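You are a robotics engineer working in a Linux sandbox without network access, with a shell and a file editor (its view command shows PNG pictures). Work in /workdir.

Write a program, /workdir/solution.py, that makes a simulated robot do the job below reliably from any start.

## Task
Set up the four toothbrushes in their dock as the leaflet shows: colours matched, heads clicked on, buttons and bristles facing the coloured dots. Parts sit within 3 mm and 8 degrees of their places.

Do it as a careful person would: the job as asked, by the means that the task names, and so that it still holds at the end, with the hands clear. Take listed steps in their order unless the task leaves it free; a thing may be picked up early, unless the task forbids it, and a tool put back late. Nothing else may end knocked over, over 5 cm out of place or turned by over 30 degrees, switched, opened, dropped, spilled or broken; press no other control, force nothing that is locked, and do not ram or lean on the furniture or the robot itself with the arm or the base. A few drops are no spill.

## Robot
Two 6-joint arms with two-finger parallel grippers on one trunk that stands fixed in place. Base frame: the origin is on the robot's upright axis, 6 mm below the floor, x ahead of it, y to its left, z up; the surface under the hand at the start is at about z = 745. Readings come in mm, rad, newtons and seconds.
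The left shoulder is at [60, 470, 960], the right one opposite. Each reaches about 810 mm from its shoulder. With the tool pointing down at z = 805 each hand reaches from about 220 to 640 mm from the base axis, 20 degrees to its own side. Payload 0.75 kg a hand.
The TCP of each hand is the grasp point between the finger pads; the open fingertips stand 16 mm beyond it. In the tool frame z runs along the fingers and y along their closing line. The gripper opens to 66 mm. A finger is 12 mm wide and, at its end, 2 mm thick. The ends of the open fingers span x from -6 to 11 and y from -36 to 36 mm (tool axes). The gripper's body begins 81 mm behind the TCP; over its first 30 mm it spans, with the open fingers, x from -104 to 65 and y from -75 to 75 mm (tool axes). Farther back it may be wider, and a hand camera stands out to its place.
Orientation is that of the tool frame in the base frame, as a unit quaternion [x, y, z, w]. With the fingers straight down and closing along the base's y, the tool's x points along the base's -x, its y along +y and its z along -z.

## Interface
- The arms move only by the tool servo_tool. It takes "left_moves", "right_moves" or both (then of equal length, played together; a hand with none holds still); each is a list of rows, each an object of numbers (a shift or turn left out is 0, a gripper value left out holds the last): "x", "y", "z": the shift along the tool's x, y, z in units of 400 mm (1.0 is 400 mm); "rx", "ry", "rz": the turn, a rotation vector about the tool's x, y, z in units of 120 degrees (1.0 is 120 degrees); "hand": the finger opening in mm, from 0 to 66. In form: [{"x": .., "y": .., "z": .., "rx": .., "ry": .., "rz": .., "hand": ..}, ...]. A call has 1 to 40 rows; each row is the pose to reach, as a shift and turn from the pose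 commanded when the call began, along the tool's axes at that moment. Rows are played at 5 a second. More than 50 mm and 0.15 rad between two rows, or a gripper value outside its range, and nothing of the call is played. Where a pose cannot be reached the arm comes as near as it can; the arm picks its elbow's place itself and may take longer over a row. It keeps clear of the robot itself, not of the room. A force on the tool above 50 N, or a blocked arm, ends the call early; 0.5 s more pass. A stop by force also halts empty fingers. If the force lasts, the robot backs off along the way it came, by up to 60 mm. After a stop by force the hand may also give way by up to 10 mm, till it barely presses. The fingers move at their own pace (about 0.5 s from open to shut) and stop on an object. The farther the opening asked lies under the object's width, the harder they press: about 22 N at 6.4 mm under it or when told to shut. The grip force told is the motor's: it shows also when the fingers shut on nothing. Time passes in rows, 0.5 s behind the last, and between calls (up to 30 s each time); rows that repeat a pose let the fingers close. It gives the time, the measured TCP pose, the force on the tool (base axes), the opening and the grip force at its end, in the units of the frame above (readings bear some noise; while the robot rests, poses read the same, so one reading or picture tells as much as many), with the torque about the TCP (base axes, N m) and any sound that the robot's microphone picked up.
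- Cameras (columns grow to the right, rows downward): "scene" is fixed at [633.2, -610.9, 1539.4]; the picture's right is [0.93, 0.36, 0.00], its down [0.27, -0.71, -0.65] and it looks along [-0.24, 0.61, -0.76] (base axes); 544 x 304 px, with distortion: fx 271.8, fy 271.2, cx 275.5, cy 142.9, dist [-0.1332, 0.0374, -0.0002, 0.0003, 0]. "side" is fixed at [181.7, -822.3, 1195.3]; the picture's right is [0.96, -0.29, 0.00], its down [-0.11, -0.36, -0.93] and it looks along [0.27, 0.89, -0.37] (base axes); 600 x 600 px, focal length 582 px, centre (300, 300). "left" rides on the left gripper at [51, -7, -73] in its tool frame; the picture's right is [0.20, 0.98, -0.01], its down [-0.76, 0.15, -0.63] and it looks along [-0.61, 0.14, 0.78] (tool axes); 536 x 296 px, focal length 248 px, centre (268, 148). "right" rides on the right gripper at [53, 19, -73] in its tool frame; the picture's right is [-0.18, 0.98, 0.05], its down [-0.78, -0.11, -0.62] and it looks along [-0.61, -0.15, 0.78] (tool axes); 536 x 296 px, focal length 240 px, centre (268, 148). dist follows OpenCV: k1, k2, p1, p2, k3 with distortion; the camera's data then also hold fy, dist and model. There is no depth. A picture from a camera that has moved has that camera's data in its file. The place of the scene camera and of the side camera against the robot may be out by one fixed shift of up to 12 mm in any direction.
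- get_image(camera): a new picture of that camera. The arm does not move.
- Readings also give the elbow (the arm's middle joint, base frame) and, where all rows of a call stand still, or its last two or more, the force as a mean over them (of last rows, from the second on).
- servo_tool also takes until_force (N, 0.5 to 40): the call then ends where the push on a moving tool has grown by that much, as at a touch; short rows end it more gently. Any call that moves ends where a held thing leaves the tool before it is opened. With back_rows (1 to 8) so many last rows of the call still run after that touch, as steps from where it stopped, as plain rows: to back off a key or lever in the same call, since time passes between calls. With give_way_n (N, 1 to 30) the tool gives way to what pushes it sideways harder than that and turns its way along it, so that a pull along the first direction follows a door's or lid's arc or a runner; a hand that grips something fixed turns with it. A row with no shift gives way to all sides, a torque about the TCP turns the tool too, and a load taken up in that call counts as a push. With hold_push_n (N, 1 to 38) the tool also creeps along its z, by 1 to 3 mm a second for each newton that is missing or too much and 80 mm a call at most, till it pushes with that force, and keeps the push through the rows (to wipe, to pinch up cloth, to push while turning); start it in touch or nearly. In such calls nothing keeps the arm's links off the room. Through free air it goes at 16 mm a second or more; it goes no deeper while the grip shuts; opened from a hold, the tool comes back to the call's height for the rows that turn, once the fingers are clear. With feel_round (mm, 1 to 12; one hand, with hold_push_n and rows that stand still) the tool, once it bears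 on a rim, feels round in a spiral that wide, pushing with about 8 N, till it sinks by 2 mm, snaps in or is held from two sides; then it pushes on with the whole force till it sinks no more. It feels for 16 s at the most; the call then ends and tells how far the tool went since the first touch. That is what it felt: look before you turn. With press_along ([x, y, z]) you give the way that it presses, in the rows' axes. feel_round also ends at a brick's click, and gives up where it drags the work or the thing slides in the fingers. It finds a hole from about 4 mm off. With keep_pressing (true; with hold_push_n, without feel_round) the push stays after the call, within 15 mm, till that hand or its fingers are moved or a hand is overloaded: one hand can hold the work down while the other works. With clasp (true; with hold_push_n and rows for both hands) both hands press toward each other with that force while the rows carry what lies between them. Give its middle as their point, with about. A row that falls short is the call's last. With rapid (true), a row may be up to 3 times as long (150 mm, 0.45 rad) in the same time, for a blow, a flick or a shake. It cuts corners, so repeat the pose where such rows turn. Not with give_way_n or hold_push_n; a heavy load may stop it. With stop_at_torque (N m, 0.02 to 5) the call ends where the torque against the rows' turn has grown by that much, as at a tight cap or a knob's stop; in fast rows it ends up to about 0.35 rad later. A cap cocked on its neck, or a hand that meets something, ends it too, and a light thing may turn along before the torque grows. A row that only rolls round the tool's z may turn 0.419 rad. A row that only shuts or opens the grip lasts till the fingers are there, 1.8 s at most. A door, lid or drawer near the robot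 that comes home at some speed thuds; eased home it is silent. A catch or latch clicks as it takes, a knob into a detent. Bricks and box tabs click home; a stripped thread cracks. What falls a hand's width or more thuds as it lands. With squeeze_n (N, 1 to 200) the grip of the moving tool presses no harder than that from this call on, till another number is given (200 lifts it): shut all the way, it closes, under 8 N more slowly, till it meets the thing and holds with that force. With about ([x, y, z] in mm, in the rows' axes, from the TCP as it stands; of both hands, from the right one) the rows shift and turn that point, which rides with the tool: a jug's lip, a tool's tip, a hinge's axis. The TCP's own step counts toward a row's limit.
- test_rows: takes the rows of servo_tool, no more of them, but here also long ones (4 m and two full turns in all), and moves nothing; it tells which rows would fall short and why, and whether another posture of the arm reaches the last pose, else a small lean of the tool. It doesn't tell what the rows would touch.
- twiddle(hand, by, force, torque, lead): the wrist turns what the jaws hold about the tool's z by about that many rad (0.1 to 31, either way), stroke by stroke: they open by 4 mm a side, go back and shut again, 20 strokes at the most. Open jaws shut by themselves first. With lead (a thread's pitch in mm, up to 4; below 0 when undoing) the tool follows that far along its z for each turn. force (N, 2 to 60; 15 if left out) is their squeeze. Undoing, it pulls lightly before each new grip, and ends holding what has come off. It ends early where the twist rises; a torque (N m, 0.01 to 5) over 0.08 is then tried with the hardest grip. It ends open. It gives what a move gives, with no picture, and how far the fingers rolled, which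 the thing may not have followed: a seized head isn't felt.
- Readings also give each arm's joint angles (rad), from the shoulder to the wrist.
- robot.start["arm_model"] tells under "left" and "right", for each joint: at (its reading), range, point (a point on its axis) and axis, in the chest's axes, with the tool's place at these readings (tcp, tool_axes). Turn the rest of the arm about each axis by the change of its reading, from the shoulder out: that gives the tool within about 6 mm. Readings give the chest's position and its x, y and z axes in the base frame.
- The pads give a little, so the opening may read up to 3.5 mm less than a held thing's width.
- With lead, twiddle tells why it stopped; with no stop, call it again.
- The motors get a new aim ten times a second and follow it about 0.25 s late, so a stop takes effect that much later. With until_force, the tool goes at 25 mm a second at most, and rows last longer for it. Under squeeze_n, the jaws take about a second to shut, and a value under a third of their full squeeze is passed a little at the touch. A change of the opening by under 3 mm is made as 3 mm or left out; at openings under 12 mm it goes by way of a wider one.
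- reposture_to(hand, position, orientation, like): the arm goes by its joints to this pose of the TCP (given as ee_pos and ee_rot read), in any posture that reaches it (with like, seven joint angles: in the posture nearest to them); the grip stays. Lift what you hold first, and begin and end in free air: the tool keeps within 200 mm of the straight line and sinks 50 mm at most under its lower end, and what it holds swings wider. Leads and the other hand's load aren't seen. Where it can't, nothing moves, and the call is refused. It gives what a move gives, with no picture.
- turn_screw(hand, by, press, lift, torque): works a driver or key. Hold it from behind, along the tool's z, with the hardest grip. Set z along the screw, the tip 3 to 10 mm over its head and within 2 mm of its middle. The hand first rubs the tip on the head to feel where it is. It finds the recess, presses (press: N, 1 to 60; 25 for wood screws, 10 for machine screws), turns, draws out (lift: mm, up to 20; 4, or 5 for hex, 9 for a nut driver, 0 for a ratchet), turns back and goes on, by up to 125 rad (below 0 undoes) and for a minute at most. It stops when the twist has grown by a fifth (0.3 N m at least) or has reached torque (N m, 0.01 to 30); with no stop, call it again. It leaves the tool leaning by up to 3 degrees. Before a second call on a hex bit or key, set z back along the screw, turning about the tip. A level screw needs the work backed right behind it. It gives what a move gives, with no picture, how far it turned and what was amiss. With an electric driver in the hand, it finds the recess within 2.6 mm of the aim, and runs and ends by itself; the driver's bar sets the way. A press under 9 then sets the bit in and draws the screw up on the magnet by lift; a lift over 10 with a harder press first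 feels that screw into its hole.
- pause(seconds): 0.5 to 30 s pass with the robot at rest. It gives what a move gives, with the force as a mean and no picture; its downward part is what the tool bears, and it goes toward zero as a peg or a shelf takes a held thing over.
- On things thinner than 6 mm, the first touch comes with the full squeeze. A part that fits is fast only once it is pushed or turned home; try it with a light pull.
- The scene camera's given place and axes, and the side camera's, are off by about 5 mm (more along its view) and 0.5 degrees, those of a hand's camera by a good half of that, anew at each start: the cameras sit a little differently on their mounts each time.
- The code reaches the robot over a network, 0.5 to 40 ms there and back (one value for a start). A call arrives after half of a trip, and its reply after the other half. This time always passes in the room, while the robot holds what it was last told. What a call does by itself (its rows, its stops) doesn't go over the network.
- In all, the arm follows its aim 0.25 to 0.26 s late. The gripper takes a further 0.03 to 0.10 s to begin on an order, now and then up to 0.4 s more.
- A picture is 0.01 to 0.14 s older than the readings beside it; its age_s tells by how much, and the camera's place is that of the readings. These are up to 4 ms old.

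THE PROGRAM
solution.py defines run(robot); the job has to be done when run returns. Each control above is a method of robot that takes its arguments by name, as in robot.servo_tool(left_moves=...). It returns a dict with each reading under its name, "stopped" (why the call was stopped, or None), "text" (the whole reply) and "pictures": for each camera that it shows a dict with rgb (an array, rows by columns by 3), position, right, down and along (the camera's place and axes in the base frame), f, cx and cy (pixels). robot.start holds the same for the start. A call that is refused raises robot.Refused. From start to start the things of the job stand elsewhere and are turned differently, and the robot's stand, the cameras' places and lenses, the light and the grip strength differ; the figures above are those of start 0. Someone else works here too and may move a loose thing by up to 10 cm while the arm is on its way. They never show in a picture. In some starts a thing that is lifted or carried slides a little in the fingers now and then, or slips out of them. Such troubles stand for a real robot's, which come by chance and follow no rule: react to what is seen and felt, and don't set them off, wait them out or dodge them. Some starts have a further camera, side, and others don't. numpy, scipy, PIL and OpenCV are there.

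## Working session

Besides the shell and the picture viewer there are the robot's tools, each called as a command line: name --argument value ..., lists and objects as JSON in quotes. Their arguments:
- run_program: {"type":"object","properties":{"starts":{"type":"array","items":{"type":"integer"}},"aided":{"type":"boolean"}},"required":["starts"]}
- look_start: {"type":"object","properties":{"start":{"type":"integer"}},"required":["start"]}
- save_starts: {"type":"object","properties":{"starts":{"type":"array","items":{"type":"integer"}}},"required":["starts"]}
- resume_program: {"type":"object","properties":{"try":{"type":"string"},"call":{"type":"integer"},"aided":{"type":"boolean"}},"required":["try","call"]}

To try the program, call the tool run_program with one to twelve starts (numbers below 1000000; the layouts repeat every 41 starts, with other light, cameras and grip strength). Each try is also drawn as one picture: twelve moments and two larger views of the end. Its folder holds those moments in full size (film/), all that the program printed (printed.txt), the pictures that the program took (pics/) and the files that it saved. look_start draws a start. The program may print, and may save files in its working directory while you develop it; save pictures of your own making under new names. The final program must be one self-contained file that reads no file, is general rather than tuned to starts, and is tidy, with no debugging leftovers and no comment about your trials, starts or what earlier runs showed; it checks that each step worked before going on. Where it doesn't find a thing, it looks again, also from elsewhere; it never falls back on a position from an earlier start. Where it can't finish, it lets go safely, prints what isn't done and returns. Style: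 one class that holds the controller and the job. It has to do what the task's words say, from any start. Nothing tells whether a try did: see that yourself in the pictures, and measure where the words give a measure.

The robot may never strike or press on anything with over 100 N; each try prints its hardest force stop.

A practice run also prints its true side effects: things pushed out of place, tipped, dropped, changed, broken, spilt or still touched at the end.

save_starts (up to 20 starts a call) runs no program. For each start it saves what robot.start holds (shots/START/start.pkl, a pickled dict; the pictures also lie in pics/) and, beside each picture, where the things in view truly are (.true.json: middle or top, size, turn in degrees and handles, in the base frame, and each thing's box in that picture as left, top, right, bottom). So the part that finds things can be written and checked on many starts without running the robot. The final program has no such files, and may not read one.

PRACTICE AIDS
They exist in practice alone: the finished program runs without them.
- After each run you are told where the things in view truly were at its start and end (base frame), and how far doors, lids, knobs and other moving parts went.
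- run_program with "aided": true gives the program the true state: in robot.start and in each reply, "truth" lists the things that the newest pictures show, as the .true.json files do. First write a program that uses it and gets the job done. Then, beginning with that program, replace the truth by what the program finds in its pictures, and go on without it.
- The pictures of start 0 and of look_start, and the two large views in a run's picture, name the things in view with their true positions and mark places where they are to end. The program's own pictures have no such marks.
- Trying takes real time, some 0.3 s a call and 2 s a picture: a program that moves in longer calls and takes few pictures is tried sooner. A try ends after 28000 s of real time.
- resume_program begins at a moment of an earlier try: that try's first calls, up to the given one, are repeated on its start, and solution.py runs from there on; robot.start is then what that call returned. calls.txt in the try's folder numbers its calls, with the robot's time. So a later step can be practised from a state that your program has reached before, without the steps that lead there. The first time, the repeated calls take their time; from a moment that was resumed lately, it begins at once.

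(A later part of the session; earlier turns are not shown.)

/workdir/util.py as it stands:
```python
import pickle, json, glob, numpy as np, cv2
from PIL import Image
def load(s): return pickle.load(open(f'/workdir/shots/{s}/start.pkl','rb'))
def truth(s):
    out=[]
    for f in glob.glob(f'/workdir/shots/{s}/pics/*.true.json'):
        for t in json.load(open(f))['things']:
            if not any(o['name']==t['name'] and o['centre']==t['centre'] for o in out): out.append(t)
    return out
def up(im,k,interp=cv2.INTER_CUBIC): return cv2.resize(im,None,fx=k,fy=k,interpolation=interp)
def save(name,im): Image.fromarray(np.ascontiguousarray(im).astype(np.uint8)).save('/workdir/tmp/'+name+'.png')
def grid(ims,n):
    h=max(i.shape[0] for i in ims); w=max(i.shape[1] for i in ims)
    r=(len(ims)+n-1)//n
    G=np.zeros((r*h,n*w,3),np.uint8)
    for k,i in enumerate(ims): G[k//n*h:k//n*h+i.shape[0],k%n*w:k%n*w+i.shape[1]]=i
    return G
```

```bash
cd /workdir; cat > kin.py <<'E'
import numpy as np, cv2, pickle, time
from scipy.spatial.transform import Rotation as Rot
SIGN={'left':-1.0,'right':1.0}
SH={'left':np.array([60.,470,960]),'right':np.array([60.,-470,960])}
LO=np.array([-3.054,-1.815,0.035,-3.054,-1.8326,-3.054]); HI=np.array([3.054,1.2217,3.1067,3.054,2.199,3.054])
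UA=np.hypot(59.55,300); UB=np.arctan2(59.55,300); FA=300.; TL=199.7
def Rz(a): c,s=np.cos(a),np.sin(a); return np.array([[c,-s,0],[s,c,0],[0,0,1.]])
def Ry(a): c,s=np.cos(a),np.sin(a); return np.array([[c,0,s],[0,1.,0],[-s,0,c]])
def Rx(a): c,s=np.cos(a),np.sin(a); return np.array([[1.,0,0],[0,c,-s],[0,s,c]])
def fk(h,q):
    s=SIGN[h]; A=Rz(s*q[0]); e=SH[h]+A@Ry(q[1])@[59.55,0,300]; B=A@Ry(q[1]+q[2]); w=e+FA*B[:,2]
    R=B@Rz(s*q[3])@Ry(q[4])@Rz(s*q[5]); return w+TL*R[:,2],R
def ik(h,p,R,flip=False):
    s=SIGN[h]; w=p-TL*R[:,2]-SH[h]; yaw=np.arctan2(w[1],w[0]); d=np.linalg.norm(w)
    if d>UA+FA-1: return None
    el=np.arccos((d*d-UA*UA-FA*FA)/(2*UA*FA))
    up=np.arctan2(np.hypot(w[0],w[1]),w[2])-np.arctan2(FA*np.sin(el),UA+FA*np.cos(el))
    M=(Rz(yaw)@Ry(up+el)).T@R; g=-1 if flip else 1
    q=np.array([s*yaw,up-UB,el+UB,s*np.arctan2(g*M[1,2],g*M[0,2]),g*np.arccos(np.clip(M[2,2],-1,1)),s*np.arctan2(g*M[2,1],-g*M[2,0])])
    return q if (q>LO).all() and (q<HI).all() else None
def tool(psi,th):
    """psi: heading (deg) in which the camera looks when the tool hangs straight; th: lean of the fingers toward that heading"""
    return Rz(np.radians(psi))@Ry(np.pi-np.radians(th))
class Dev:
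    def __init__(s,robot):
        s.r=robot; s.last=robot.start; s.log=[]; s.cmd={}
        for h in SIGN:
            p,R=s.meas(h); s.cmd[h]=(p,R)
        s.log.append(('start',None,robot.start,dict(s.cmd)))
    def meas(s,h): return np.array(s.last[h+'_ee_pos']),Rot.from_quat(s.last[h+'_ee_rot']).as_matrix()
    def q(s,h): return np.array(s.last[h+'_joint angles'])[[0,1,3,4,5,6]]
    def play(s,h,poses,hand=None,quiet=False,**kw):
        for i in range(0,len(poses),40):
            p0,R0=s.cmd[h]; rows=[]
            for p,R in poses[i:i+40]:
                d=R0.T@(p-p0)/400; r=Rot.from_matrix(R0.T@R).as_rotvec()/np.radians(120)
                row=dict(zip(['x','y','z','rx','ry','rz'],map(float,[*d,*r])))
                if hand is not None: row['hand']=float(hand)
                rows.append(row)
            s.last=s.r.servo_tool(**{h+'_moves':rows},**kw); s.cmd[h]=(p,R)
            s.log.append(('servo',h,{k:v for k,v in s.last.items() if k!='pictures'},dict(s.cmd)))
            pm,Rm=s.meas(h)
            if not quiet: print(h,'t',s.last['t'],'at',pm,'err',(pm-p).round(1),np.degrees(Rot.from_matrix(Rm@R.T).as_rotvec()).round(1),'F',s.last[h+'_force'],'w',s.last[h+'_gripper_width'],s.last[h+'_finger_force'],s.last['stopped'],list(s.last['pictures']),[l for l in s.last['text'].split('\n') if not l.startswith(('left_','right_','chest','t:'))])
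            if s.last['stopped']: s.cmd[h]=(pm,Rm); break
        return s.last
    def goto(s,h,p,R,**kw):
        q1=ik(h,np.array(p,float),R); q0=ik(h,*s.cmd[h])
        if q1 is None: print('unreachable',p); return None
        if q0 is None: q0=s.q(h)
        n=2
        while True:
            u=np.linspace(0,1,n+1); u=.5*u+.5*u*u*(3-2*u)
            P=[fk(h,q0+(q1-q0)*t) for t in u]
            if all(np.linalg.norm(a[0]-b[0])<35 and Rot.from_matrix(a[1].T@b[1]).magnitude()<.13 for a,b in zip(P,P[1:])): break
            n+=1
        return s.play(h,P[1:]+[P[-1]],**kw)
    def line(s,h,d,step=10,**kw):
        p,R=s.cmd[h]; d=np.array(d,float); n=max(1,int(np.ceil(np.linalg.norm(d)/step)))
        return s.play(h,[(p+d*(i+1)/n,R) for i in range(n)],**kw)
    def pic(s,c):
        r=s.r.get_image(camera=c); s.log.append(('pic',c,r,dict(s.cmd))); return r
    def dump(s): pickle.dump(s.log,open('log.pkl','wb'))
E
cat > e1.py <<'E'
def run(robot):
    import os
    print(os.getcwd(), os.listdir('.'))
    D=Dev(robot)
    print(robot.start.get('truth'))
    r=D.pic('left'); print({k:v for k,v in r.items() if k!='pictures'})
    for p,a in [((470,130,900),(0,0)),((470,130,830),(70,0)),((470,130,830),(-110,-20)),((426,387,960),(0,0)),((410,387,925),(0,30)),((426,387,940),(0,-25)),((426,387,1000),(0,0))]:
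        D.goto('left',p,tool(*a)); D.pic('left')
    print(D.last)
    for p,a in [((342,-147,800),(0,0)),((342,-147,785),(0,25)),((400,-211,830),(0,30)),((440,-211,820),(0,40)),((440,-211,900),(0,0)),((470,-211,880),(90,0)),((400,-200,1000),(90,30))]:
        D.goto('right',p,tool(*a)); D.pic('right')
    D.pic('side')
    D.dump()
E
cat kin.py e1.py > solution.py; python3 -c "
from kin import *
print(fk('left',[0.90408, 0.28693, 1.2891, 0.00035, 1.579, 0.90321])); print(ik('left',*fk('left',[0.90408, 0.28693, 1.2891, 0.3, 1.579, 0.90321])));print(fk('right',[0.91839, 0.36093, 1.2898, 0.00332, 1.50412, 0.91543]))"
```

```text
(array([ 331.6310505 ,  124.70587893, 1029.62992552]), array([[-9.99962733e-01,  9.14884948e-04, -8.58456393e-03],
       [ 8.26075712e-04,  9.99946168e-01,  1.03430729e-02],
       [ 8.59356453e-03,  1.03355959e-02, -9.99909659e-01]]))
[0.90408 0.28693 1.2891  0.3     1.579   0.90321]
(array([ 337.55737008, -105.61932134,  996.0049583 ]), array([[-0.99993915, -0.0027622 , -0.01068033],
       [-0.00267122,  0.99996011, -0.00852287],
       [ 0.01070344, -0.00849383, -0.99990664]]))
```

run_program --starts '[0]' --aided true

```text
start 0: the program ran to its end; ended at 38 s after 30 calls; force stops 0; side effects: none; picture: runs/004_start0/film.png
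truly, at the start (base frame, mm): toothbrush dock middle [499.0, 143.0, 761.0], turned -20.0 degrees; pink toothbrush handle middle [555.0, 291.0, 827.0], turned -79.0 degrees; pink marker ring middle [490.0, -42.0, 750.0], turned 126.0 degrees; blue toothbrush handle middle [569.0, 390.0, 827.0], turned -140.0 degrees; blue marker ring middle [448.0, 16.0, 750.0], turned 141.0 degrees; green toothbrush handle middle [686.0, 254.0, 827.0], turned -40.0 degrees; green marker ring middle [342.0, -147.0, 750.0], turned 136.0 degrees; purple toothbrush handle middle [426.0, 387.0, 827.0], turned -93.0 degrees; purple marker ring middle [304.0, -65.0, 750.0], turned -51.0 degrees; brush head middle [464.0, -173.0, 793.0], turned -123.0 degrees; brush head middle [475.0, -211.0, 793.0], turned -116.0 degrees; brush head middle [470.0, -267.0, 793.0], turned -95.0 degrees; brush head middle [443.0, -317.0, 793.0], turned -86.0 degrees; brush head holder middle [458.0, -258.0, 758.0], turned -105.0 degrees; leaflet middle [667.0, -269.0, 876.0], turned -96.0 degrees
truly, at the end (base frame, mm): toothbrush dock middle [499.0, 143.0, 761.0], turned -20.0 degrees; pink toothbrush handle middle [555.0, 291.0, 827.0], turned -79.0 degrees; pink marker ring middle [490.0, -42.0, 750.0], turned 126.0 degrees; blue toothbrush handle middle [569.0, 390.0, 827.0], turned -140.0 degrees; blue marker ring middle [448.0, 16.0, 750.0], turned 141.0 degrees; green toothbrush handle middle [686.0, 254.0, 827.0], turned -40.0 degrees; green marker ring middle [342.0, -147.0, 750.0], turned 136.0 degrees; purple toothbrush handle middle [426.0, 387.0, 827.0], turned -93.0 degrees; purple marker ring middle [304.0, -65.0, 750.0], turned -51.0 degrees; brush head middle [464.0, -173.0, 793.0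], turned -123.0 degrees; brush head middle [525.0, -244.0, 754.0], turned 24.0 degrees; brush head middle [490.0, -314.0, 753.0], turned -27.0 degrees; brush head middle [443.0, -317.0, 793.0], turned -85.0 degrees; brush head holder middle [458.0, -258.0, 758.0], turned -105.0 degrees; leaflet middle [667.0, -269.0, 876.0], turned -96.0 degrees
': 0, 'foot_top_z': [745.0, 755.0]}, {'name': 'purple toothbrush handle', 'centre': [426.0, 387.0, 827.0], 'size': [29.0, 29.0, 163.0], 'yaw': -93.0, 'tilt': 0, 'foot_top_z': [745.0, 909.0]}, {'name': 'purple marker ring', 'centre': [304.0, -65.0, 750.0], 'size': [20.0, 20.0, 9.0], 'yaw': -51.0, 'tilt': 0, 'foot_top_z': [745.0, 755.0]}, {'name': 'brush head', 'centre': [464.0, -173.0, 793.0], 'size': [15.0, 20.0, 79.0], 'yaw': -123.0, 'tilt': 0, 'foot_top_z': [754.0, 833.0]}, {'name': 'brush head', 'centre': [475.0, -211.0, 793.0], 'size': [15.0, 20.0, 79.0], 'yaw': -116.0, 'tilt': 0, 'foot_top_z': [754.0, 833.0]}, {'name': 'brush head', 'centre': [470.0, -267.0, 793.0], 'size': [15.0, 20.0, 79.0], 'yaw': -95.0, 'tilt': 0, 'foot_top_z': [754.0, 833.0]}, {'name': 'brush head', 'centre': [443.0, -317.0, 793.0], 'size': [15.0, 20.0, 79.0], 'yaw': -86.0, 'tilt': 0, 'foot_top_z': [754.0, 833.0]}, {'name': 'brush head holder', 'centre': [458.0, -258.0, 758.0], 'size': [187.0, 47.0, 25.0], 'yaw': -105.0, 'tilt': 0, 'foot_top_z': [745.0, 770.0]}, {'name': 'leaflet', 'centre': [667.0, -269.0, 876.0], 'size': [415.0, 190.0, 262.0], 'yaw': -96.0, 'tilt': 0, 'foot_top_z': [745.0, 1007.0]}], 'pictures': {}}
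right t 25.1 at [ 344.6 -143.9  808.3] err [2.6 3.1 8.3] [ 0.9 -0.6 -0. ] F [0.7, 1.0, 1.8] w 66.1 0.0 None [] ["right joints allow a turn about the tool's z of: [2.094, -3.84]"]
right t 26.9 at [ 343.2 -148.4  778.6] err [ 1.2 -1.4 -6.4] [-0.8  0.5 -0.4] F [3.1, 3.6, -2.9] w 66.1 0.0 None [] ["right joints allow a turn about the tool's z of: [1.396, -4.712]"]
right t 28.4 at [ 399.8 -211.1  823.2] err [-0.2 -0.1 -6.8] [-0.8  0.6  0.2] F [3.0, 3.9, -2.6] w 66.1 0.0 None [] ["right joints allow a turn about the tool's z of: [1.571, -4.538]"]
right t 29.5 at [ 439.4 -211.9  825.1] err [-0.6 -0.9  5.1] [ 0.2 -0.1 -0.2] F [-3.5, -2.5, 1.9] w 66.1 0.0 None [] ["right joints allow a turn about the tool's z of: [1.047, -4.887]"]
right t 32.2 at [ 437.1 -210.7  903.5] err [-2.9  0.3  3.5] [ 0.6 -0.5 -0.1] F [-4.0, -3.9, -1.1] w 66.1 0.1 None [] ["right joints allow a turn about the tool's z of: [2.443, -3.665]"]
right t 36.1 at [ 468.6 -210.8  883.2] err [-1.4  0.2  3.2] [ 0.6  0.  -0.2] F [-4.6, -2.9, -0.6] w 66.1 0.0 None [] ["right joints allow a turn about the tool's z of: [4.014, -1.92]"]
right t 38.0 at [ 401.7 -198.2  992.6] err [ 1.7  1.8 -7.4] [-0.3  1.   0.2] F [5.0, 2.4, 0.0] w 66.1 0.0 None [] ["right joints allow a turn about the tool's z of: [4.363, -1.745]"]
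```

```bash
cd /workdir; ls runs/004_start0 runs/004_start0/*/; cut -c1-420 runs/004_start0/printed.txt | head -12; head -5 runs/004_start0/calls.txt; python3 -c "
from util import *
L=pickle.load(open('runs/004_start0/log.pkl','rb'))
P=[l[2]['pictures'][l[1]]['rgb'] for l in L if l[0]=='pic']
save('a',grid([p[::-1,::-1] for p in P[:15]],3))
print(L[2][2]['text']); print(L[2][2].keys())
"
```

```text
runs/004_start0:
calls.txt
film
film.png
log.pkl
pics
printed.txt
solution.py

runs/004_start0/film/:
00_0s.png
01_5s.png
02_5s.png
03_12s.png
04_19s.png
05_19s.png
06_25s.png
07_25s.png
08_32s.png
09_38s.png
10_38s.png
11_38s.png

runs/004_start0/pics/:
000_left.json
000_left.png
000_right.json
000_right.png
000_scene.json
000_scene.png
000_side.json
000_side.png
001_left.json
001_left.png
003_left.json
003_left.png
006_left.json
006_left.png
009_left.json
009_left.png
011_left.json
011_left.png
014_left.json
014_left.png
016_left.json
016_left.png
018_left.json
018_left.png
021_right.json
021_right.png
023_right.json
023_right.png
025_right.json
025_right.png
027_right.json
027_right.png
030_right.json
030_right.png
032_right.json
032_right.png
035_right.json
035_right.png
036_side.json
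036_side.png
/workdir/runs/004_start0 ['.link', 'solution.py', 'printed.txt', 'pics']
[{'name': 'toothbrush dock', 'centre': [499.0, 143.0, 761.0], 'size': [293.0, 85.0, 32.0], 'yaw': -20.0, 'tilt': 0, 'foot_top_z': [745.0, 777.0]}, {'name': 'pink toothbrush handle', 'centre': [555.0, 291.0, 827.0], 'size': [29.0, 29.0, 163.0], 'yaw': -79.0, 'tilt': 0, 'foot_top_z': [745.0, 909.0]}, {'name': 'pink marker ring', 'centre': [490.0, -42.0, 750.0], 'size': [20.0, 20.0, 9.0], 'yaw': 126.0, 'tilt': 0, 'foot_
{'stopped': None, 'text': 'taken', 'taken': '', 'truth': [{'name': 'toothbrush dock', 'centre': [499.0, 143.0, 761.0], 'size': [293.0, 85.0, 32.0], 'yaw': -20.0, 'tilt': 0, 'foot_top_z': [745.0, 777.0]}, {'name': 'pink toothbrush handle', 'centre': [555.0, 291.0, 827.0], 'size': [29.0, 29.0, 163.0], 'yaw': -79.0, 'tilt': 0, 'foot_top_z': [745.0, 909.0]}, {'name': 'pink marker ring', 'centre': [490.0, -42.0, 750.0], '
left t 2.1 at [467.1 131.4 904.3] err [-2.9  1.4  4.3] [0.1 0.2 0.1] F [-6.5, 5.0, 0.2] w 66.1 0.0 None [] ["left joints allow a turn about the tool's z of: [3.665, -2.269]"]
left t 5.3 at [471.3 126.8 838.3] err [ 1.3 -3.2  8.3] [-0.8 -0.4 -0.6] F [0.8, -1.2, 2.0] w 66.1 0.0 None [] ["left joints allow a turn about the tool's z of: [4.887, -1.047]"]
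left t 12.2 at [469.9 129.6 833.5] err [-0.1 -0.4  3.5] [-0.3 -0.1  0.2] F [-6.6, 6.4, 1.3] w 66.1 0.0 None [] ["left joints allow a turn about the tool's z of: [1.92, -4.014]"]
left t 16.7 at [425.8 385.4 951.8] err [-0.2 -1.6 -8.2] [-0.1  1.5 -0.6] F [6.4, -1.7, 0.8] w 66.1 0.1 None [] ["left joints allow a turn about the tool's z of: [3.142, -2.793]"]
left t 18.6 at [411.3 387.2 919.7] err [ 1.3  0.2 -5.3] [-0.2  1.   0.2] F [4.5, -0.4, -1.0] w 66.1 0.0 None [] ["left joints allow a turn about the tool's z of: [3.491, -2.443]"]
left t 21.3 at [424.3 385.1 941.4] err [-1.7 -1.9  1.4] [-0.7 -0.2 -0.1] F [-6.8, -0.3, -0.7] w 66.1 0.0 None [] ["left joints allow a turn about the tool's z of: [3.142, -2.793]"]
left t 22.8 at [427.7 387.2 992.7] err [ 1.7  0.2 -7.3] [-0.7  1.6 -0. ] F [6.2, -0.7, 1.6] w 66.1 0.0 None [] ["left joints allow a turn about the tool's z of: [3.142, -2.793]"]
{'stopped': None, 'text': "t: 22.8\nleft_ee_pos: [427.7, 387.2, 992.7]\nleft_ee_rot: [0.0, 1.0, -0.006, -0.014]\nleft_force: [6.2, -0.7, 1.6]\nleft_ft_torque: [0.02, 0.16, -0.03]\nleft_gripper_width: 66.1\nleft_finger_force: 0.0\nleft_joint angles: [0.211, 0.096, 0.0, 1.677, 0.019, 1.393, 0.208]\nleft_elbow: [145.9, 452.1, 1253.0]\nright_ee_pos: [337.6, -105.8, 996.2]\nright_ee_rot: [-0.001, 1.0, -0.005, -0.005]\nrig
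right t 25.1 at [ 344.6 -143.9  808.3] err [2.6 3.1 8.3] [ 0.9 -0.6 -0. ] F [0.7, 1.0, 1.8] w 66.1 0.0 None [] ["right joints allow a turn about the tool's z of: [2.094, -3.84]"]
1 0.0 s get_image
2 2.1 s servo_tool
3 2.1 s get_image
4 5.3 s servo_tool
5 5.3 s get_image
t: 2.1
left_ee_pos: [467.1, 131.4, 904.3]
left_ee_rot: [-0.001, 1.0, 0.001, -0.002]
left_force: [-6.5, 5.0, 0.2]
left_ft_torque: [0.13, 0.1, 0.01]
left_gripper_width: 66.1
left_finger_force: 0.0
left_joint angles: [0.693, 0.679, 0.0, 1.065, 0.002, 1.401, 0.695]
left_elbow: [241.1, 320.0, 1156.0]
right_ee_pos: [337.6, -105.8, 996.2]
right_ee_rot: [-0.001, 1.0, -0.005, -0.005]
right_force: [-1.5, -2.8, -0.3]
right_ft_torque: [0.15, -0.06, 0.02]
right_gripper_width: 66.1
right_finger_force: 0.1
right_joint angles: [0.918, 0.361, 0.0, 1.29, 0.003, 1.506, 0.916]
right_elbow: [158.1, -342.1, 1220.1]
left joints allow a turn about the tool's z of: [3.665, -2.269]
chest position: [0.0, 0.0, 960.0]
chest axes: [[1.0, 0.0, 0.0], [0.0, 1.0, 0.0], [0.0, 0.0, 1.0]]
dict_keys(['stopped', 'text', 't', 'left_ee_pos', 'left_ee_rot', 'left_force', 'left_ft_torque', 'left_gripper_width', 'left_finger_force', 'left_joint angles', 'left_elbow', 'right_ee_pos', 'right_ee_rot', 'right_force', 'right_ft_torque', 'right_gripper_width', 'right_finger_force', 'right_joint angles', 'right_elbow', "left joints allow a turn about the tool's z of", 'chest position', 'chest axes', 'truth'])
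```

View /workdir/runs/004_start0/film.png

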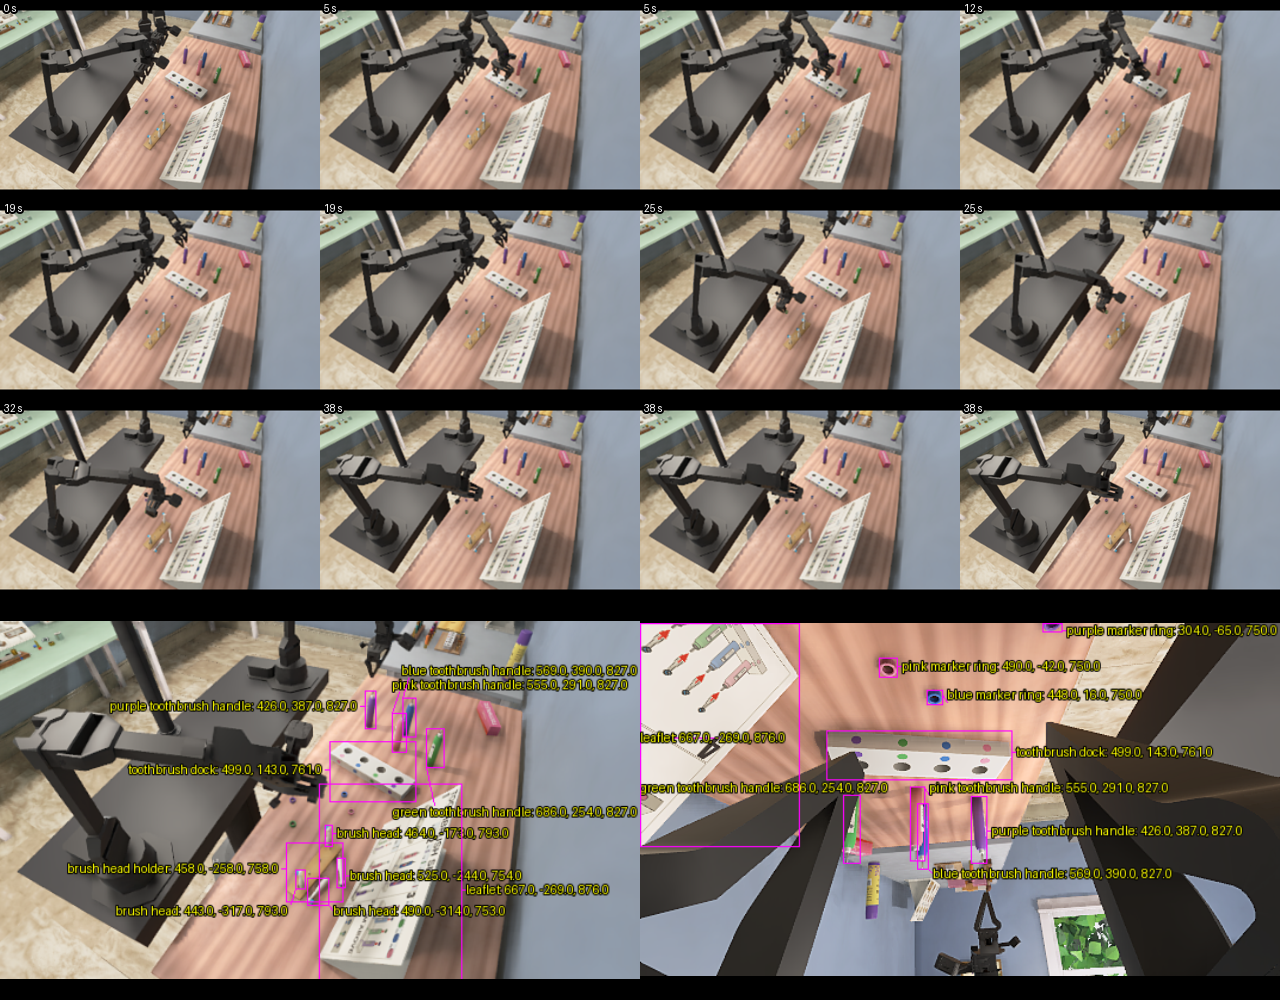

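View /workdir/tmp/a.png

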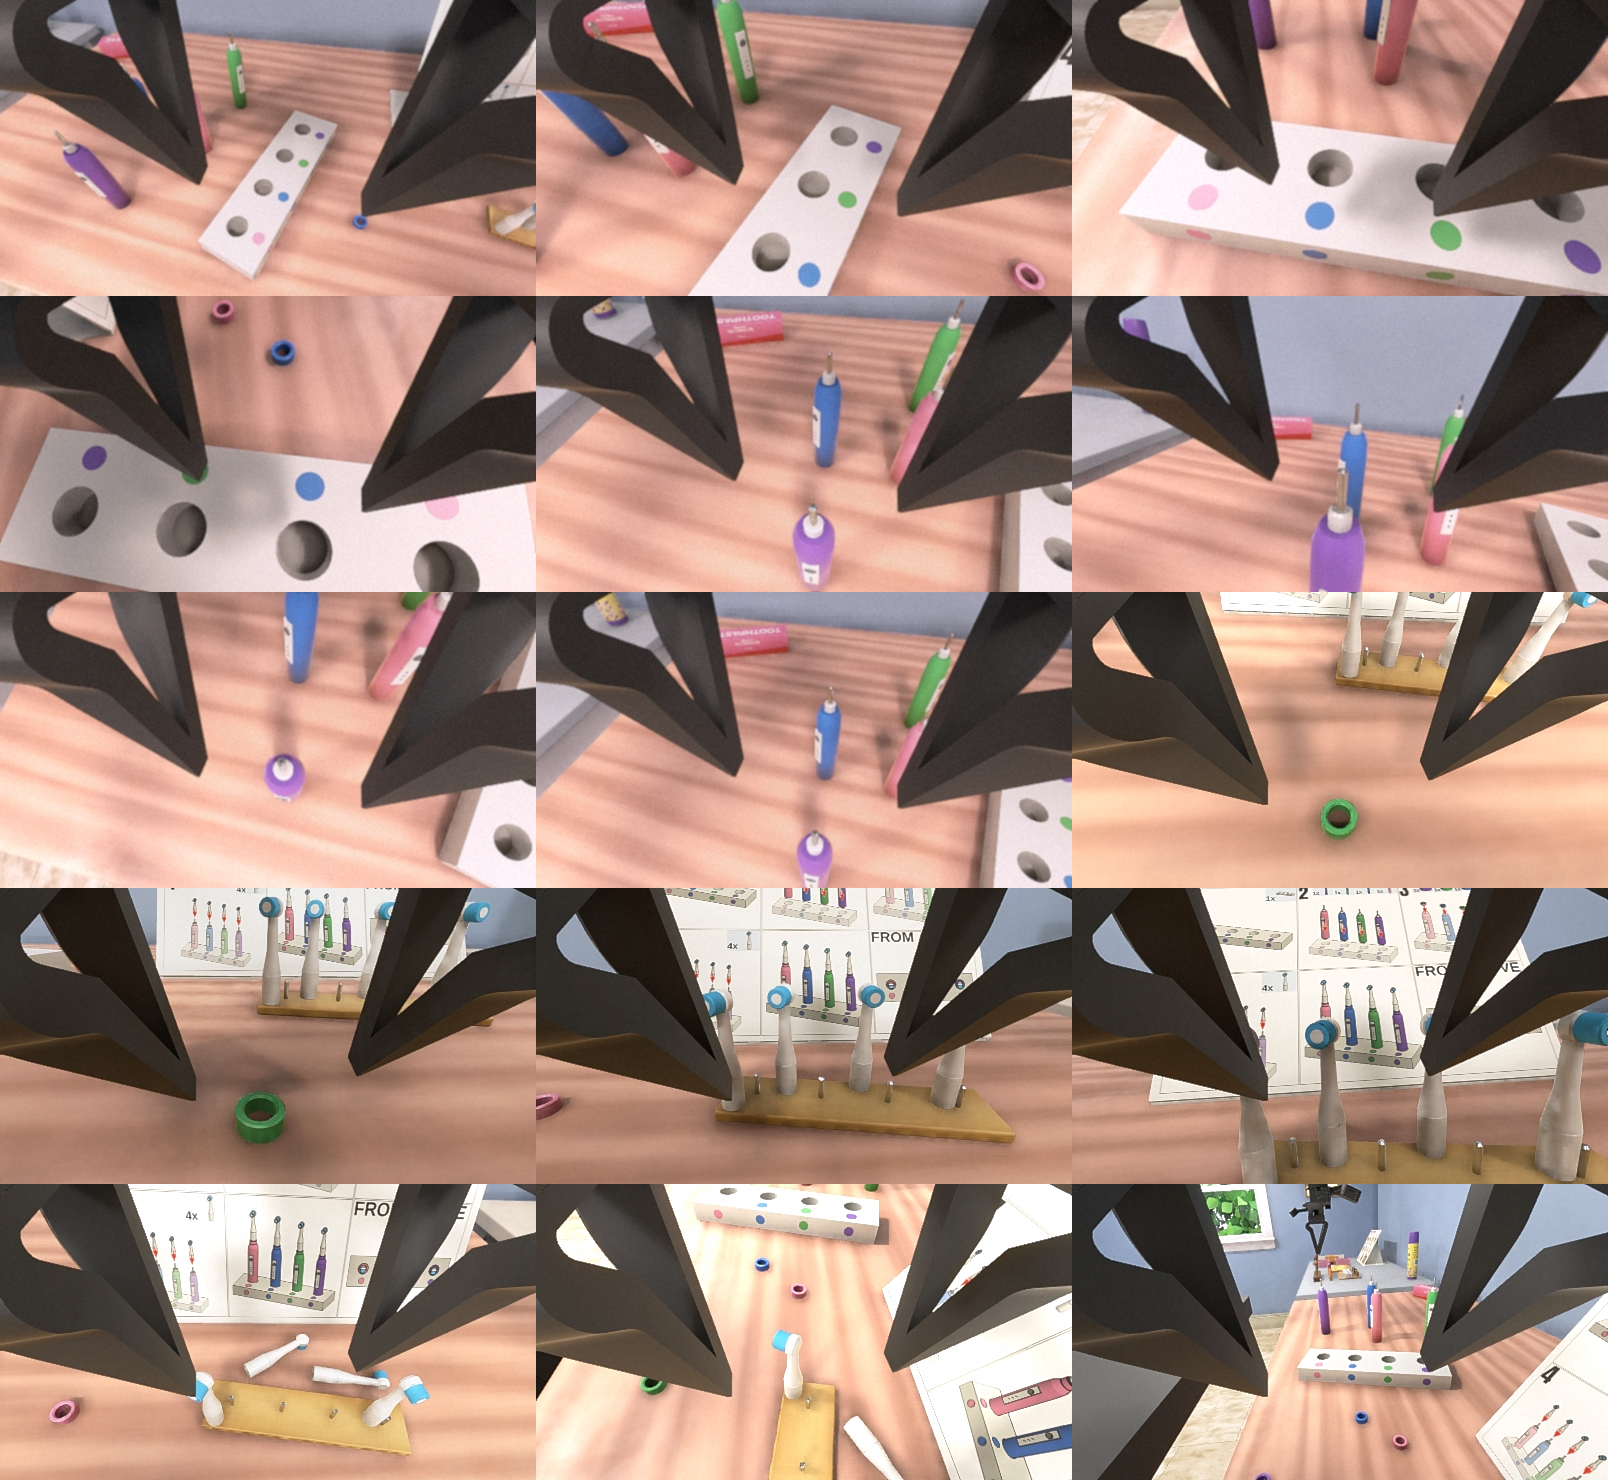

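```bash
cd /workdir; cat > e2.py <<'E'
def run(robot):
    D=Dev(robot); T=robot.start['truth']; rng=np.random.default_rng(1)
    d=[t for t in T if 'dock' in t['name']][0]; c=np.array(d['centre'])
    park={'left':((250,420,1100),tool(0,0)),'right':((250,-420,1100),tool(0,0))}
    for h in SIGN: D.goto(h,*park[h],quiet=True)
    D.pic('scene'); D.pic('side')
    for h in SIGN:
        s=SIGN[h]
        for p,R in [((350,-s*200,1000),tool(0,0)),((520,s*20,1020),tool(s*30,45))]:
            D.goto(h,p,R,quiet=True); q=ik(h,*D.cmd[h])
            D.log.append(('mark','fr',None,None))
            for k in list(range(0,12,1))+list(range(12,-12,-1))+list(range(-12,5,1)):
                D.play(h,[fk(h,q+k*0.004)],quiet=True)
            for k in range(3): D.play(h,[D.cmd[h]]*10,quiet=True)
            D.log.append(('mark','end',None,None))
        n=0
        while n<16:
            psi=rng.uniform(-180,180); th=rng.uniform(-50,15); R=tool(psi,th)
            look=R@np.array([-.55,0,.835]); dist=rng.uniform(200,330)
            p=c+rng.normal(size=3)*[20,20,0]-look*dist-R@[52,0,-73]
            if p[2]<955 or p[0]>560 or ik(h,p,R) is None: continue
            D.goto(h,p+[0,0,50],R,quiet=True)
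            D.goto(h,p,R,quiet=True); D.pic(h); n+=1
            D.line(h,[0,0,50],step=25,quiet=True)
        D.goto(h,*park[h],quiet=True)
    D.dump()
E
cat kin.py e2.py > solution.py
```

```text
(no output)
```

run_program --starts '[30,14,33]' --aided true

```text
start 30: the program ran to its end; ended at 492 s after 369 calls; force stops 0; side effects: none; picture: runs/005_start30/film.png
truly, at the start (base frame, mm): toothbrush dock middle [439.0, 55.0, 750.0], turned -118.0 degrees; pink toothbrush handle middle [507.0, 243.0, 812.0], turned -50.0 degrees; pink marker ring middle [394.0, -144.0, 739.0], turned -125.0 degrees; blue toothbrush handle middle [379.0, 250.0, 812.0], turned -93.0 degrees; blue marker ring middle [397.0, -221.0, 739.0], turned -140.0 degrees; green toothbrush handle middle [276.0, 257.0, 812.0], turned -38.0 degrees; green marker ring middle [458.0, -152.0, 739.0], turned 28.0 degrees; purple toothbrush handle middle [518.0, 428.0, 812.0], turned -109.0 degrees; purple marker ring middle [566.0, -133.0, 739.0], turned -152.0 degrees; brush head middle [444.0, -255.0, 780.0], turned -84.0 degrees; brush head middle [460.0, -298.0, 780.0], turned -85.0 degrees; brush head middle [496.0, -355.0, 780.0], turned -65.0 degrees; brush head middle [497.0, -404.0, 780.0], turned -90.0 degrees; brush head holder middle [483.0, -342.0, 747.0], turned -70.0 degrees; leaflet middle [747.0, -177.0, 862.0], turned -79.0 degrees
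truly, at the end (base frame, mm): toothbrush dock middle [439.0, 55.0, 750.0], turned -118.0 degrees; pink toothbrush handle middle [507.0, 243.0, 812.0], turned -50.0 degrees; pink marker ring middle [394.0, -144.0, 739.0], turned -125.0 degrees; blue toothbrush handle middle [379.0, 250.0, 812.0], turned -93.0 degrees; blue marker ring middle [397.0, -221.0, 739.0], turned -140.0 degrees; green toothbrush handle middle [276.0, 257.0, 812.0], turned -38.0 degrees; green marker ring middle [458.0, -152.0, 739.0], turned 28.0 degrees; purple toothbrush handle middle [518.0, 428.0, 812.0], turned -109.0 degrees; purple marker ring middle [566.0, -133.0, 739.0], turned -152.0 degrees; brush head middle [444.0, -255.0, 780.0], turned -84.0 degrees; brush head middle [460.0, -298.0, 780.0], turned -85.0 degrees; brush head middle [496.0, -355.0, 780.0], turned -65.0 degrees; brush head middle [497.0, -404.0, 780.0], turned -90.0 degrees; brush head holder middle [483.0, -342.0, 747.0], turned -70.0 degrees
unreachable [ 434.58018878   48.59400517 1011.47478854]
unreachable [ 457.04041457   29.66953896 1030.20582135]
unreachable [ 462.41442256    4.24414699 1008.02194222]
unreachable [ 499.06685905    9.96486938 1013.54282628]
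unreachable [ 441.5182496    83.23464015 1030.12393909]
unreachable [ 369.28251814  -33.67190871 1018.43702764]

start 14: the program ran to its end; ended at 468 s after 365 calls; force stops 0; side effects: none; picture: runs/005_start14/film.png
truly, at the start (base frame, mm): toothbrush dock middle [406.0, 95.0, 754.0], turned 102.0 degrees; pink toothbrush handle middle [581.0, 306.0, 813.0], turned -70.0 degrees; pink marker ring middle [591.0, -40.0, 743.0], turned -14.0 degrees; blue toothbrush handle middle [264.0, 364.0, 813.0], turned -69.0 degrees; blue marker ring middle [328.0, 19.0, 743.0], turned 111.0 degrees; green toothbrush handle middle [321.0, 317.0, 813.0], turned -78.0 degrees; green marker ring middle [317.0, -87.0, 743.0], turned -12.0 degrees; purple toothbrush handle middle [431.0, 445.0, 813.0], turned -118.0 degrees; purple marker ring middle [552.0, -74.0, 743.0], turned 173.0 degrees; brush head middle [467.0, -132.0, 784.0], turned -76.0 degrees; brush head middle [438.0, -171.0, 784.0], turned -88.0 degrees; brush head middle [432.0, -220.0, 784.0], turned -100.0 degrees; brush head middle [472.0, -259.0, 784.0], turned -73.0 degrees; brush head holder middle [458.0, -193.0, 752.0], turned -92.0 degrees
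truly, at the end (base frame, mm): toothbrush dock middle [406.0, 95.0, 754.0], turned 102.0 degrees; pink toothbrush handle middle [581.0, 306.0, 813.0], turned -70.0 degrees; pink marker ring middle [591.0, -40.0, 743.0], turned -14.0 degrees; blue toothbrush handle middle [264.0, 364.0, 813.0], turned -69.0 degrees; blue marker ring middle [328.0, 19.0, 743.0], turned 111.0 degrees; green toothbrush handle middle [321.0, 317.0, 813.0], turned -78.0 degrees; green marker ring middle [317.0, -87.0, 743.0], turned -12.0 degrees; purple toothbrush handle middle [431.0, 445.0, 813.0], turned -118.0 degrees; purple marker ring middle [552.0, -74.0, 743.0], turned 173.0 degrees; brush head middle [467.0, -132.0, 784.0], turned -76.0 degrees; brush head middle [438.0, -171.0, 784.0], turned -88.0 degrees; brush head middle [432.0, -220.0, 784.0], turned -100.0 degrees; brush head middle [472.0, -259.0, 784.0], turned -73.0 degrees
unreachable [ 407.13997952  165.68448642 1034.30785893]
unreachable [ 423.10674025  110.72131915 1015.2009221 ]
unreachable [ 391.58053072  128.85131297 1029.67857064]
unreachable [ 429.41442256   44.24414699 1012.02194222]
unreachable [ 416.51327965   75.07716182 1012.97398861]
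unreachable [ 435.85220995   73.0218481  1037.67920889]

start 33: the program ran to its end; ended at 444 s after 360 calls; force stops 0; side effects: none; picture: runs/005_start33/film.png
truly, at the start (base frame, mm): toothbrush dock middle [418.0, -10.0, 763.0], turned 101.0 degrees; pink toothbrush handle middle [352.0, 268.0, 827.0], turned -22.0 degrees; pink marker ring middle [363.0, -268.0, 751.0], turned -84.0 degrees; blue toothbrush handle middle [501.0, 212.0, 827.0], turned -84.0 degrees; blue marker ring middle [238.0, -137.0, 751.0], turned 159.0 degrees; green toothbrush handle middle [415.0, 312.0, 827.0], turned -44.0 degrees; green marker ring middle [421.0, -355.0, 751.0], turned 54.0 degrees; purple toothbrush handle middle [296.0, 103.0, 827.0], turned -156.0 degrees; purple marker ring middle [329.0, -202.0, 751.0], turned -8.0 degrees; brush head middle [515.0, -242.0, 794.0], turned -95.0 degrees; brush head middle [511.0, -302.0, 794.0], turned -106.0 degrees; brush head middle [503.0, -329.0, 794.0], turned -102.0 degrees; brush head middle [521.0, -387.0, 794.0], turned -98.0 degrees; brush head holder middle [521.0, -327.0, 760.0], turned -94.0 degrees; leaflet middle [713.0, -215.0, 879.0], turned -91.0 degrees
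truly, at the end (base frame, mm): toothbrush dock middle [418.0, -10.0, 763.0], turned 101.0 degrees; pink toothbrush handle middle [352.0, 268.0, 827.0], turned -22.0 degrees; pink marker ring middle [363.0, -268.0, 751.0], turned -84.0 degrees; blue toothbrush handle middle [501.0, 212.0, 827.0], turned -84.0 degrees; blue marker ring middle [238.0, -137.0, 751.0], turned 159.0 degrees; green toothbrush handle middle [415.0, 312.0, 827.0], turned -44.0 degrees; green marker ring middle [421.0, -355.0, 751.0], turned 54.0 degrees; purple toothbrush handle middle [296.0, 103.0, 827.0], turned -156.0 degrees; purple marker ring middle [329.0, -202.0, 751.0], turned -8.0 degrees; brush head middle [515.0, -242.0, 794.0], turned -95.0 degrees; brush head middle [511.0, -302.0, 794.0], turned -106.0 degrees; brush head middle [503.0, -329.0, 794.0], turned -102.0 degrees; brush head middle [521.0, -387.0, 794.0], turned -98.0 degrees; brush head holder middle [521.0, -327.0, 760.0], turned -94.0 degrees
unreachable [ 422.92697246   62.1028765  1011.86976498]
unreachable [ 348.28545761  -32.34332457 1034.82768579]
unreachable [ 415.29958465  -48.56053062 1019.47784845]
unreachable [ 415.41404652  -49.28172875 1033.10001181]
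unreachable [ 400.03576518   79.44652003 1015.07732518]
unreachable [ 326.21324023  -20.32721108 1012.01278696]
unreachable [ 437.09945581  -42.71743466 1031.66648761]
unreachable [ 382.53791407   -4.53926192 1030.11263339]
unreachable [ 432.16886883   25.23501952 1031.67056755]
```

```bash
cd /workdir; python3 -c "import matplotlib" ; cat > a1.py <<'E'
from util import *; from kin import *
np.set_printoptions(suppress=True,linewidth=200,precision=1)
ims=[]
for run in ['005_start30','005_start14']:
  L=pickle.load(open(f'runs/{run}/log.pkl','rb'))
  on=False
  for l in L:
    if l[0]=='mark':
        on=l[1]=='fr'
        if on: C=[];M=[]
        else:
            C=np.array(C);M=np.array(M)
            for j in range(6):
                im=np.full((200,260,3),255,np.uint8)
                P=lambda c,m:(int(130+(c-C[0,j])*2400),int(100-(m-C[0,j])*2000))
                cv2.line(im,P(C[0,j]-.05,C[0,j]-.05),P(C[0,j]+.05,C[0,j]+.05),(200,200,200))
                pts=np.array([P(c,m) for c,m in zip(C[:,j],M[:,j])]); cv2.polylines(im,[pts],False,(0,0,255))
                for p in pts: cv2.circle(im,tuple(map(int,p)),1,(255,0,0),-1)
                cv2.rectangle(im,(0,0),(259,199),(0,0,0))
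                ims.append(im)
            e=(M-C)*1000; print(run,h,'down',e[26:36].mean(0),'up',e[49:53].mean(0),'sd',e[26:36].std(0),'creep',e[-1]-e[-4])
    elif on:
        h=l[1]; C.append(ik(h,*l[3][h])); M.append(np.array(l[2][h+'_joint angles'])[[0,1,3,4,5,6]])
save('a',grid(ims,6))
E
python3 a1.py
```

```text
005_start30 left down [-2.5 17.8 10.2 11.5  2.7 -3.8] up [ -6.7 -16.2  -4.    5.   -4.9  -8.2] sd [1.1 1.3 1.4 2.1 2.  2.7] creep [0. 0. 0. 0. 0. 0.]
005_start30 left down [ 1.7 34.8  3.5  6.3  6.1  0.3] up [ -2.4 -14.5   6.2  -1.3  -8.3   1.9] sd [1.  2.5 4.5 1.8 2.3 0.9] creep [0. 2. 0. 7. 4. 0.]
005_start30 right down [ 4.5 18.2  6.5 -0.2  5.6  2.9] up [ -0.2 -14.7  -4.   -8.5  -4.2  -2.7] sd [1.2 1.4 1.3 1.8 1.6 3.2] creep [2. 0. 0. 0. 0. 2.]
005_start30 right down [ 5.9 36.2  5.1 -3.5  7.4  3.5] up [ 0.4 -8.3  3.7 -8.8 -1.   3.7] sd [0.9 2.1 3.4 3.3 4.  2.3] creep [0. 0. 0. 0. 0. 0.]
005_start14 left down [ 1.8 22.9  3.   6.4  8.8 -1.3] up [ -1.7 -12.2  -5.8  -1.   -3.2  -5.4] sd [1.1 2.1 2.6 1.3 2.5 3.7] creep [0. 0. 0. 1. 0. 0.]
005_start14 left down [ 2.9 37.6  3.3  4.7  6.6 -2.9] up [-2.9 -7.   2.4  0.7  3.5 -3.3] sd [1.4 2.3 2.1 3.7 4.2 2.8] creep [ 2.  0.  0.  0. -4.  4.]
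005_start14 right down [ 1.1 19.8  5.3  5.8  8.   0.6] up [ -4.4 -10.4 -11.3   1.    2.1  -5.4] sd [1.7 1.6 1.7 1.8 1.2 2. ] creep [0. 0. 0. 0. 0. 0.]
005_start14 right down [ 2.1 38.6 -4.5  6.5 12.6 -1.2] up [-1.4 -9.8 -1.6 -2.   2.5  2.7] sd [1.3 3.4 6.2 1.4 5.7 2.5] creep [0. 0. 0. 1. 2. 0.]Traceback (most recent call last):
  File "<string>", line 1, in <module>
    import matplotlib
ModuleNotFoundError: No module named 'matplotlib'
```

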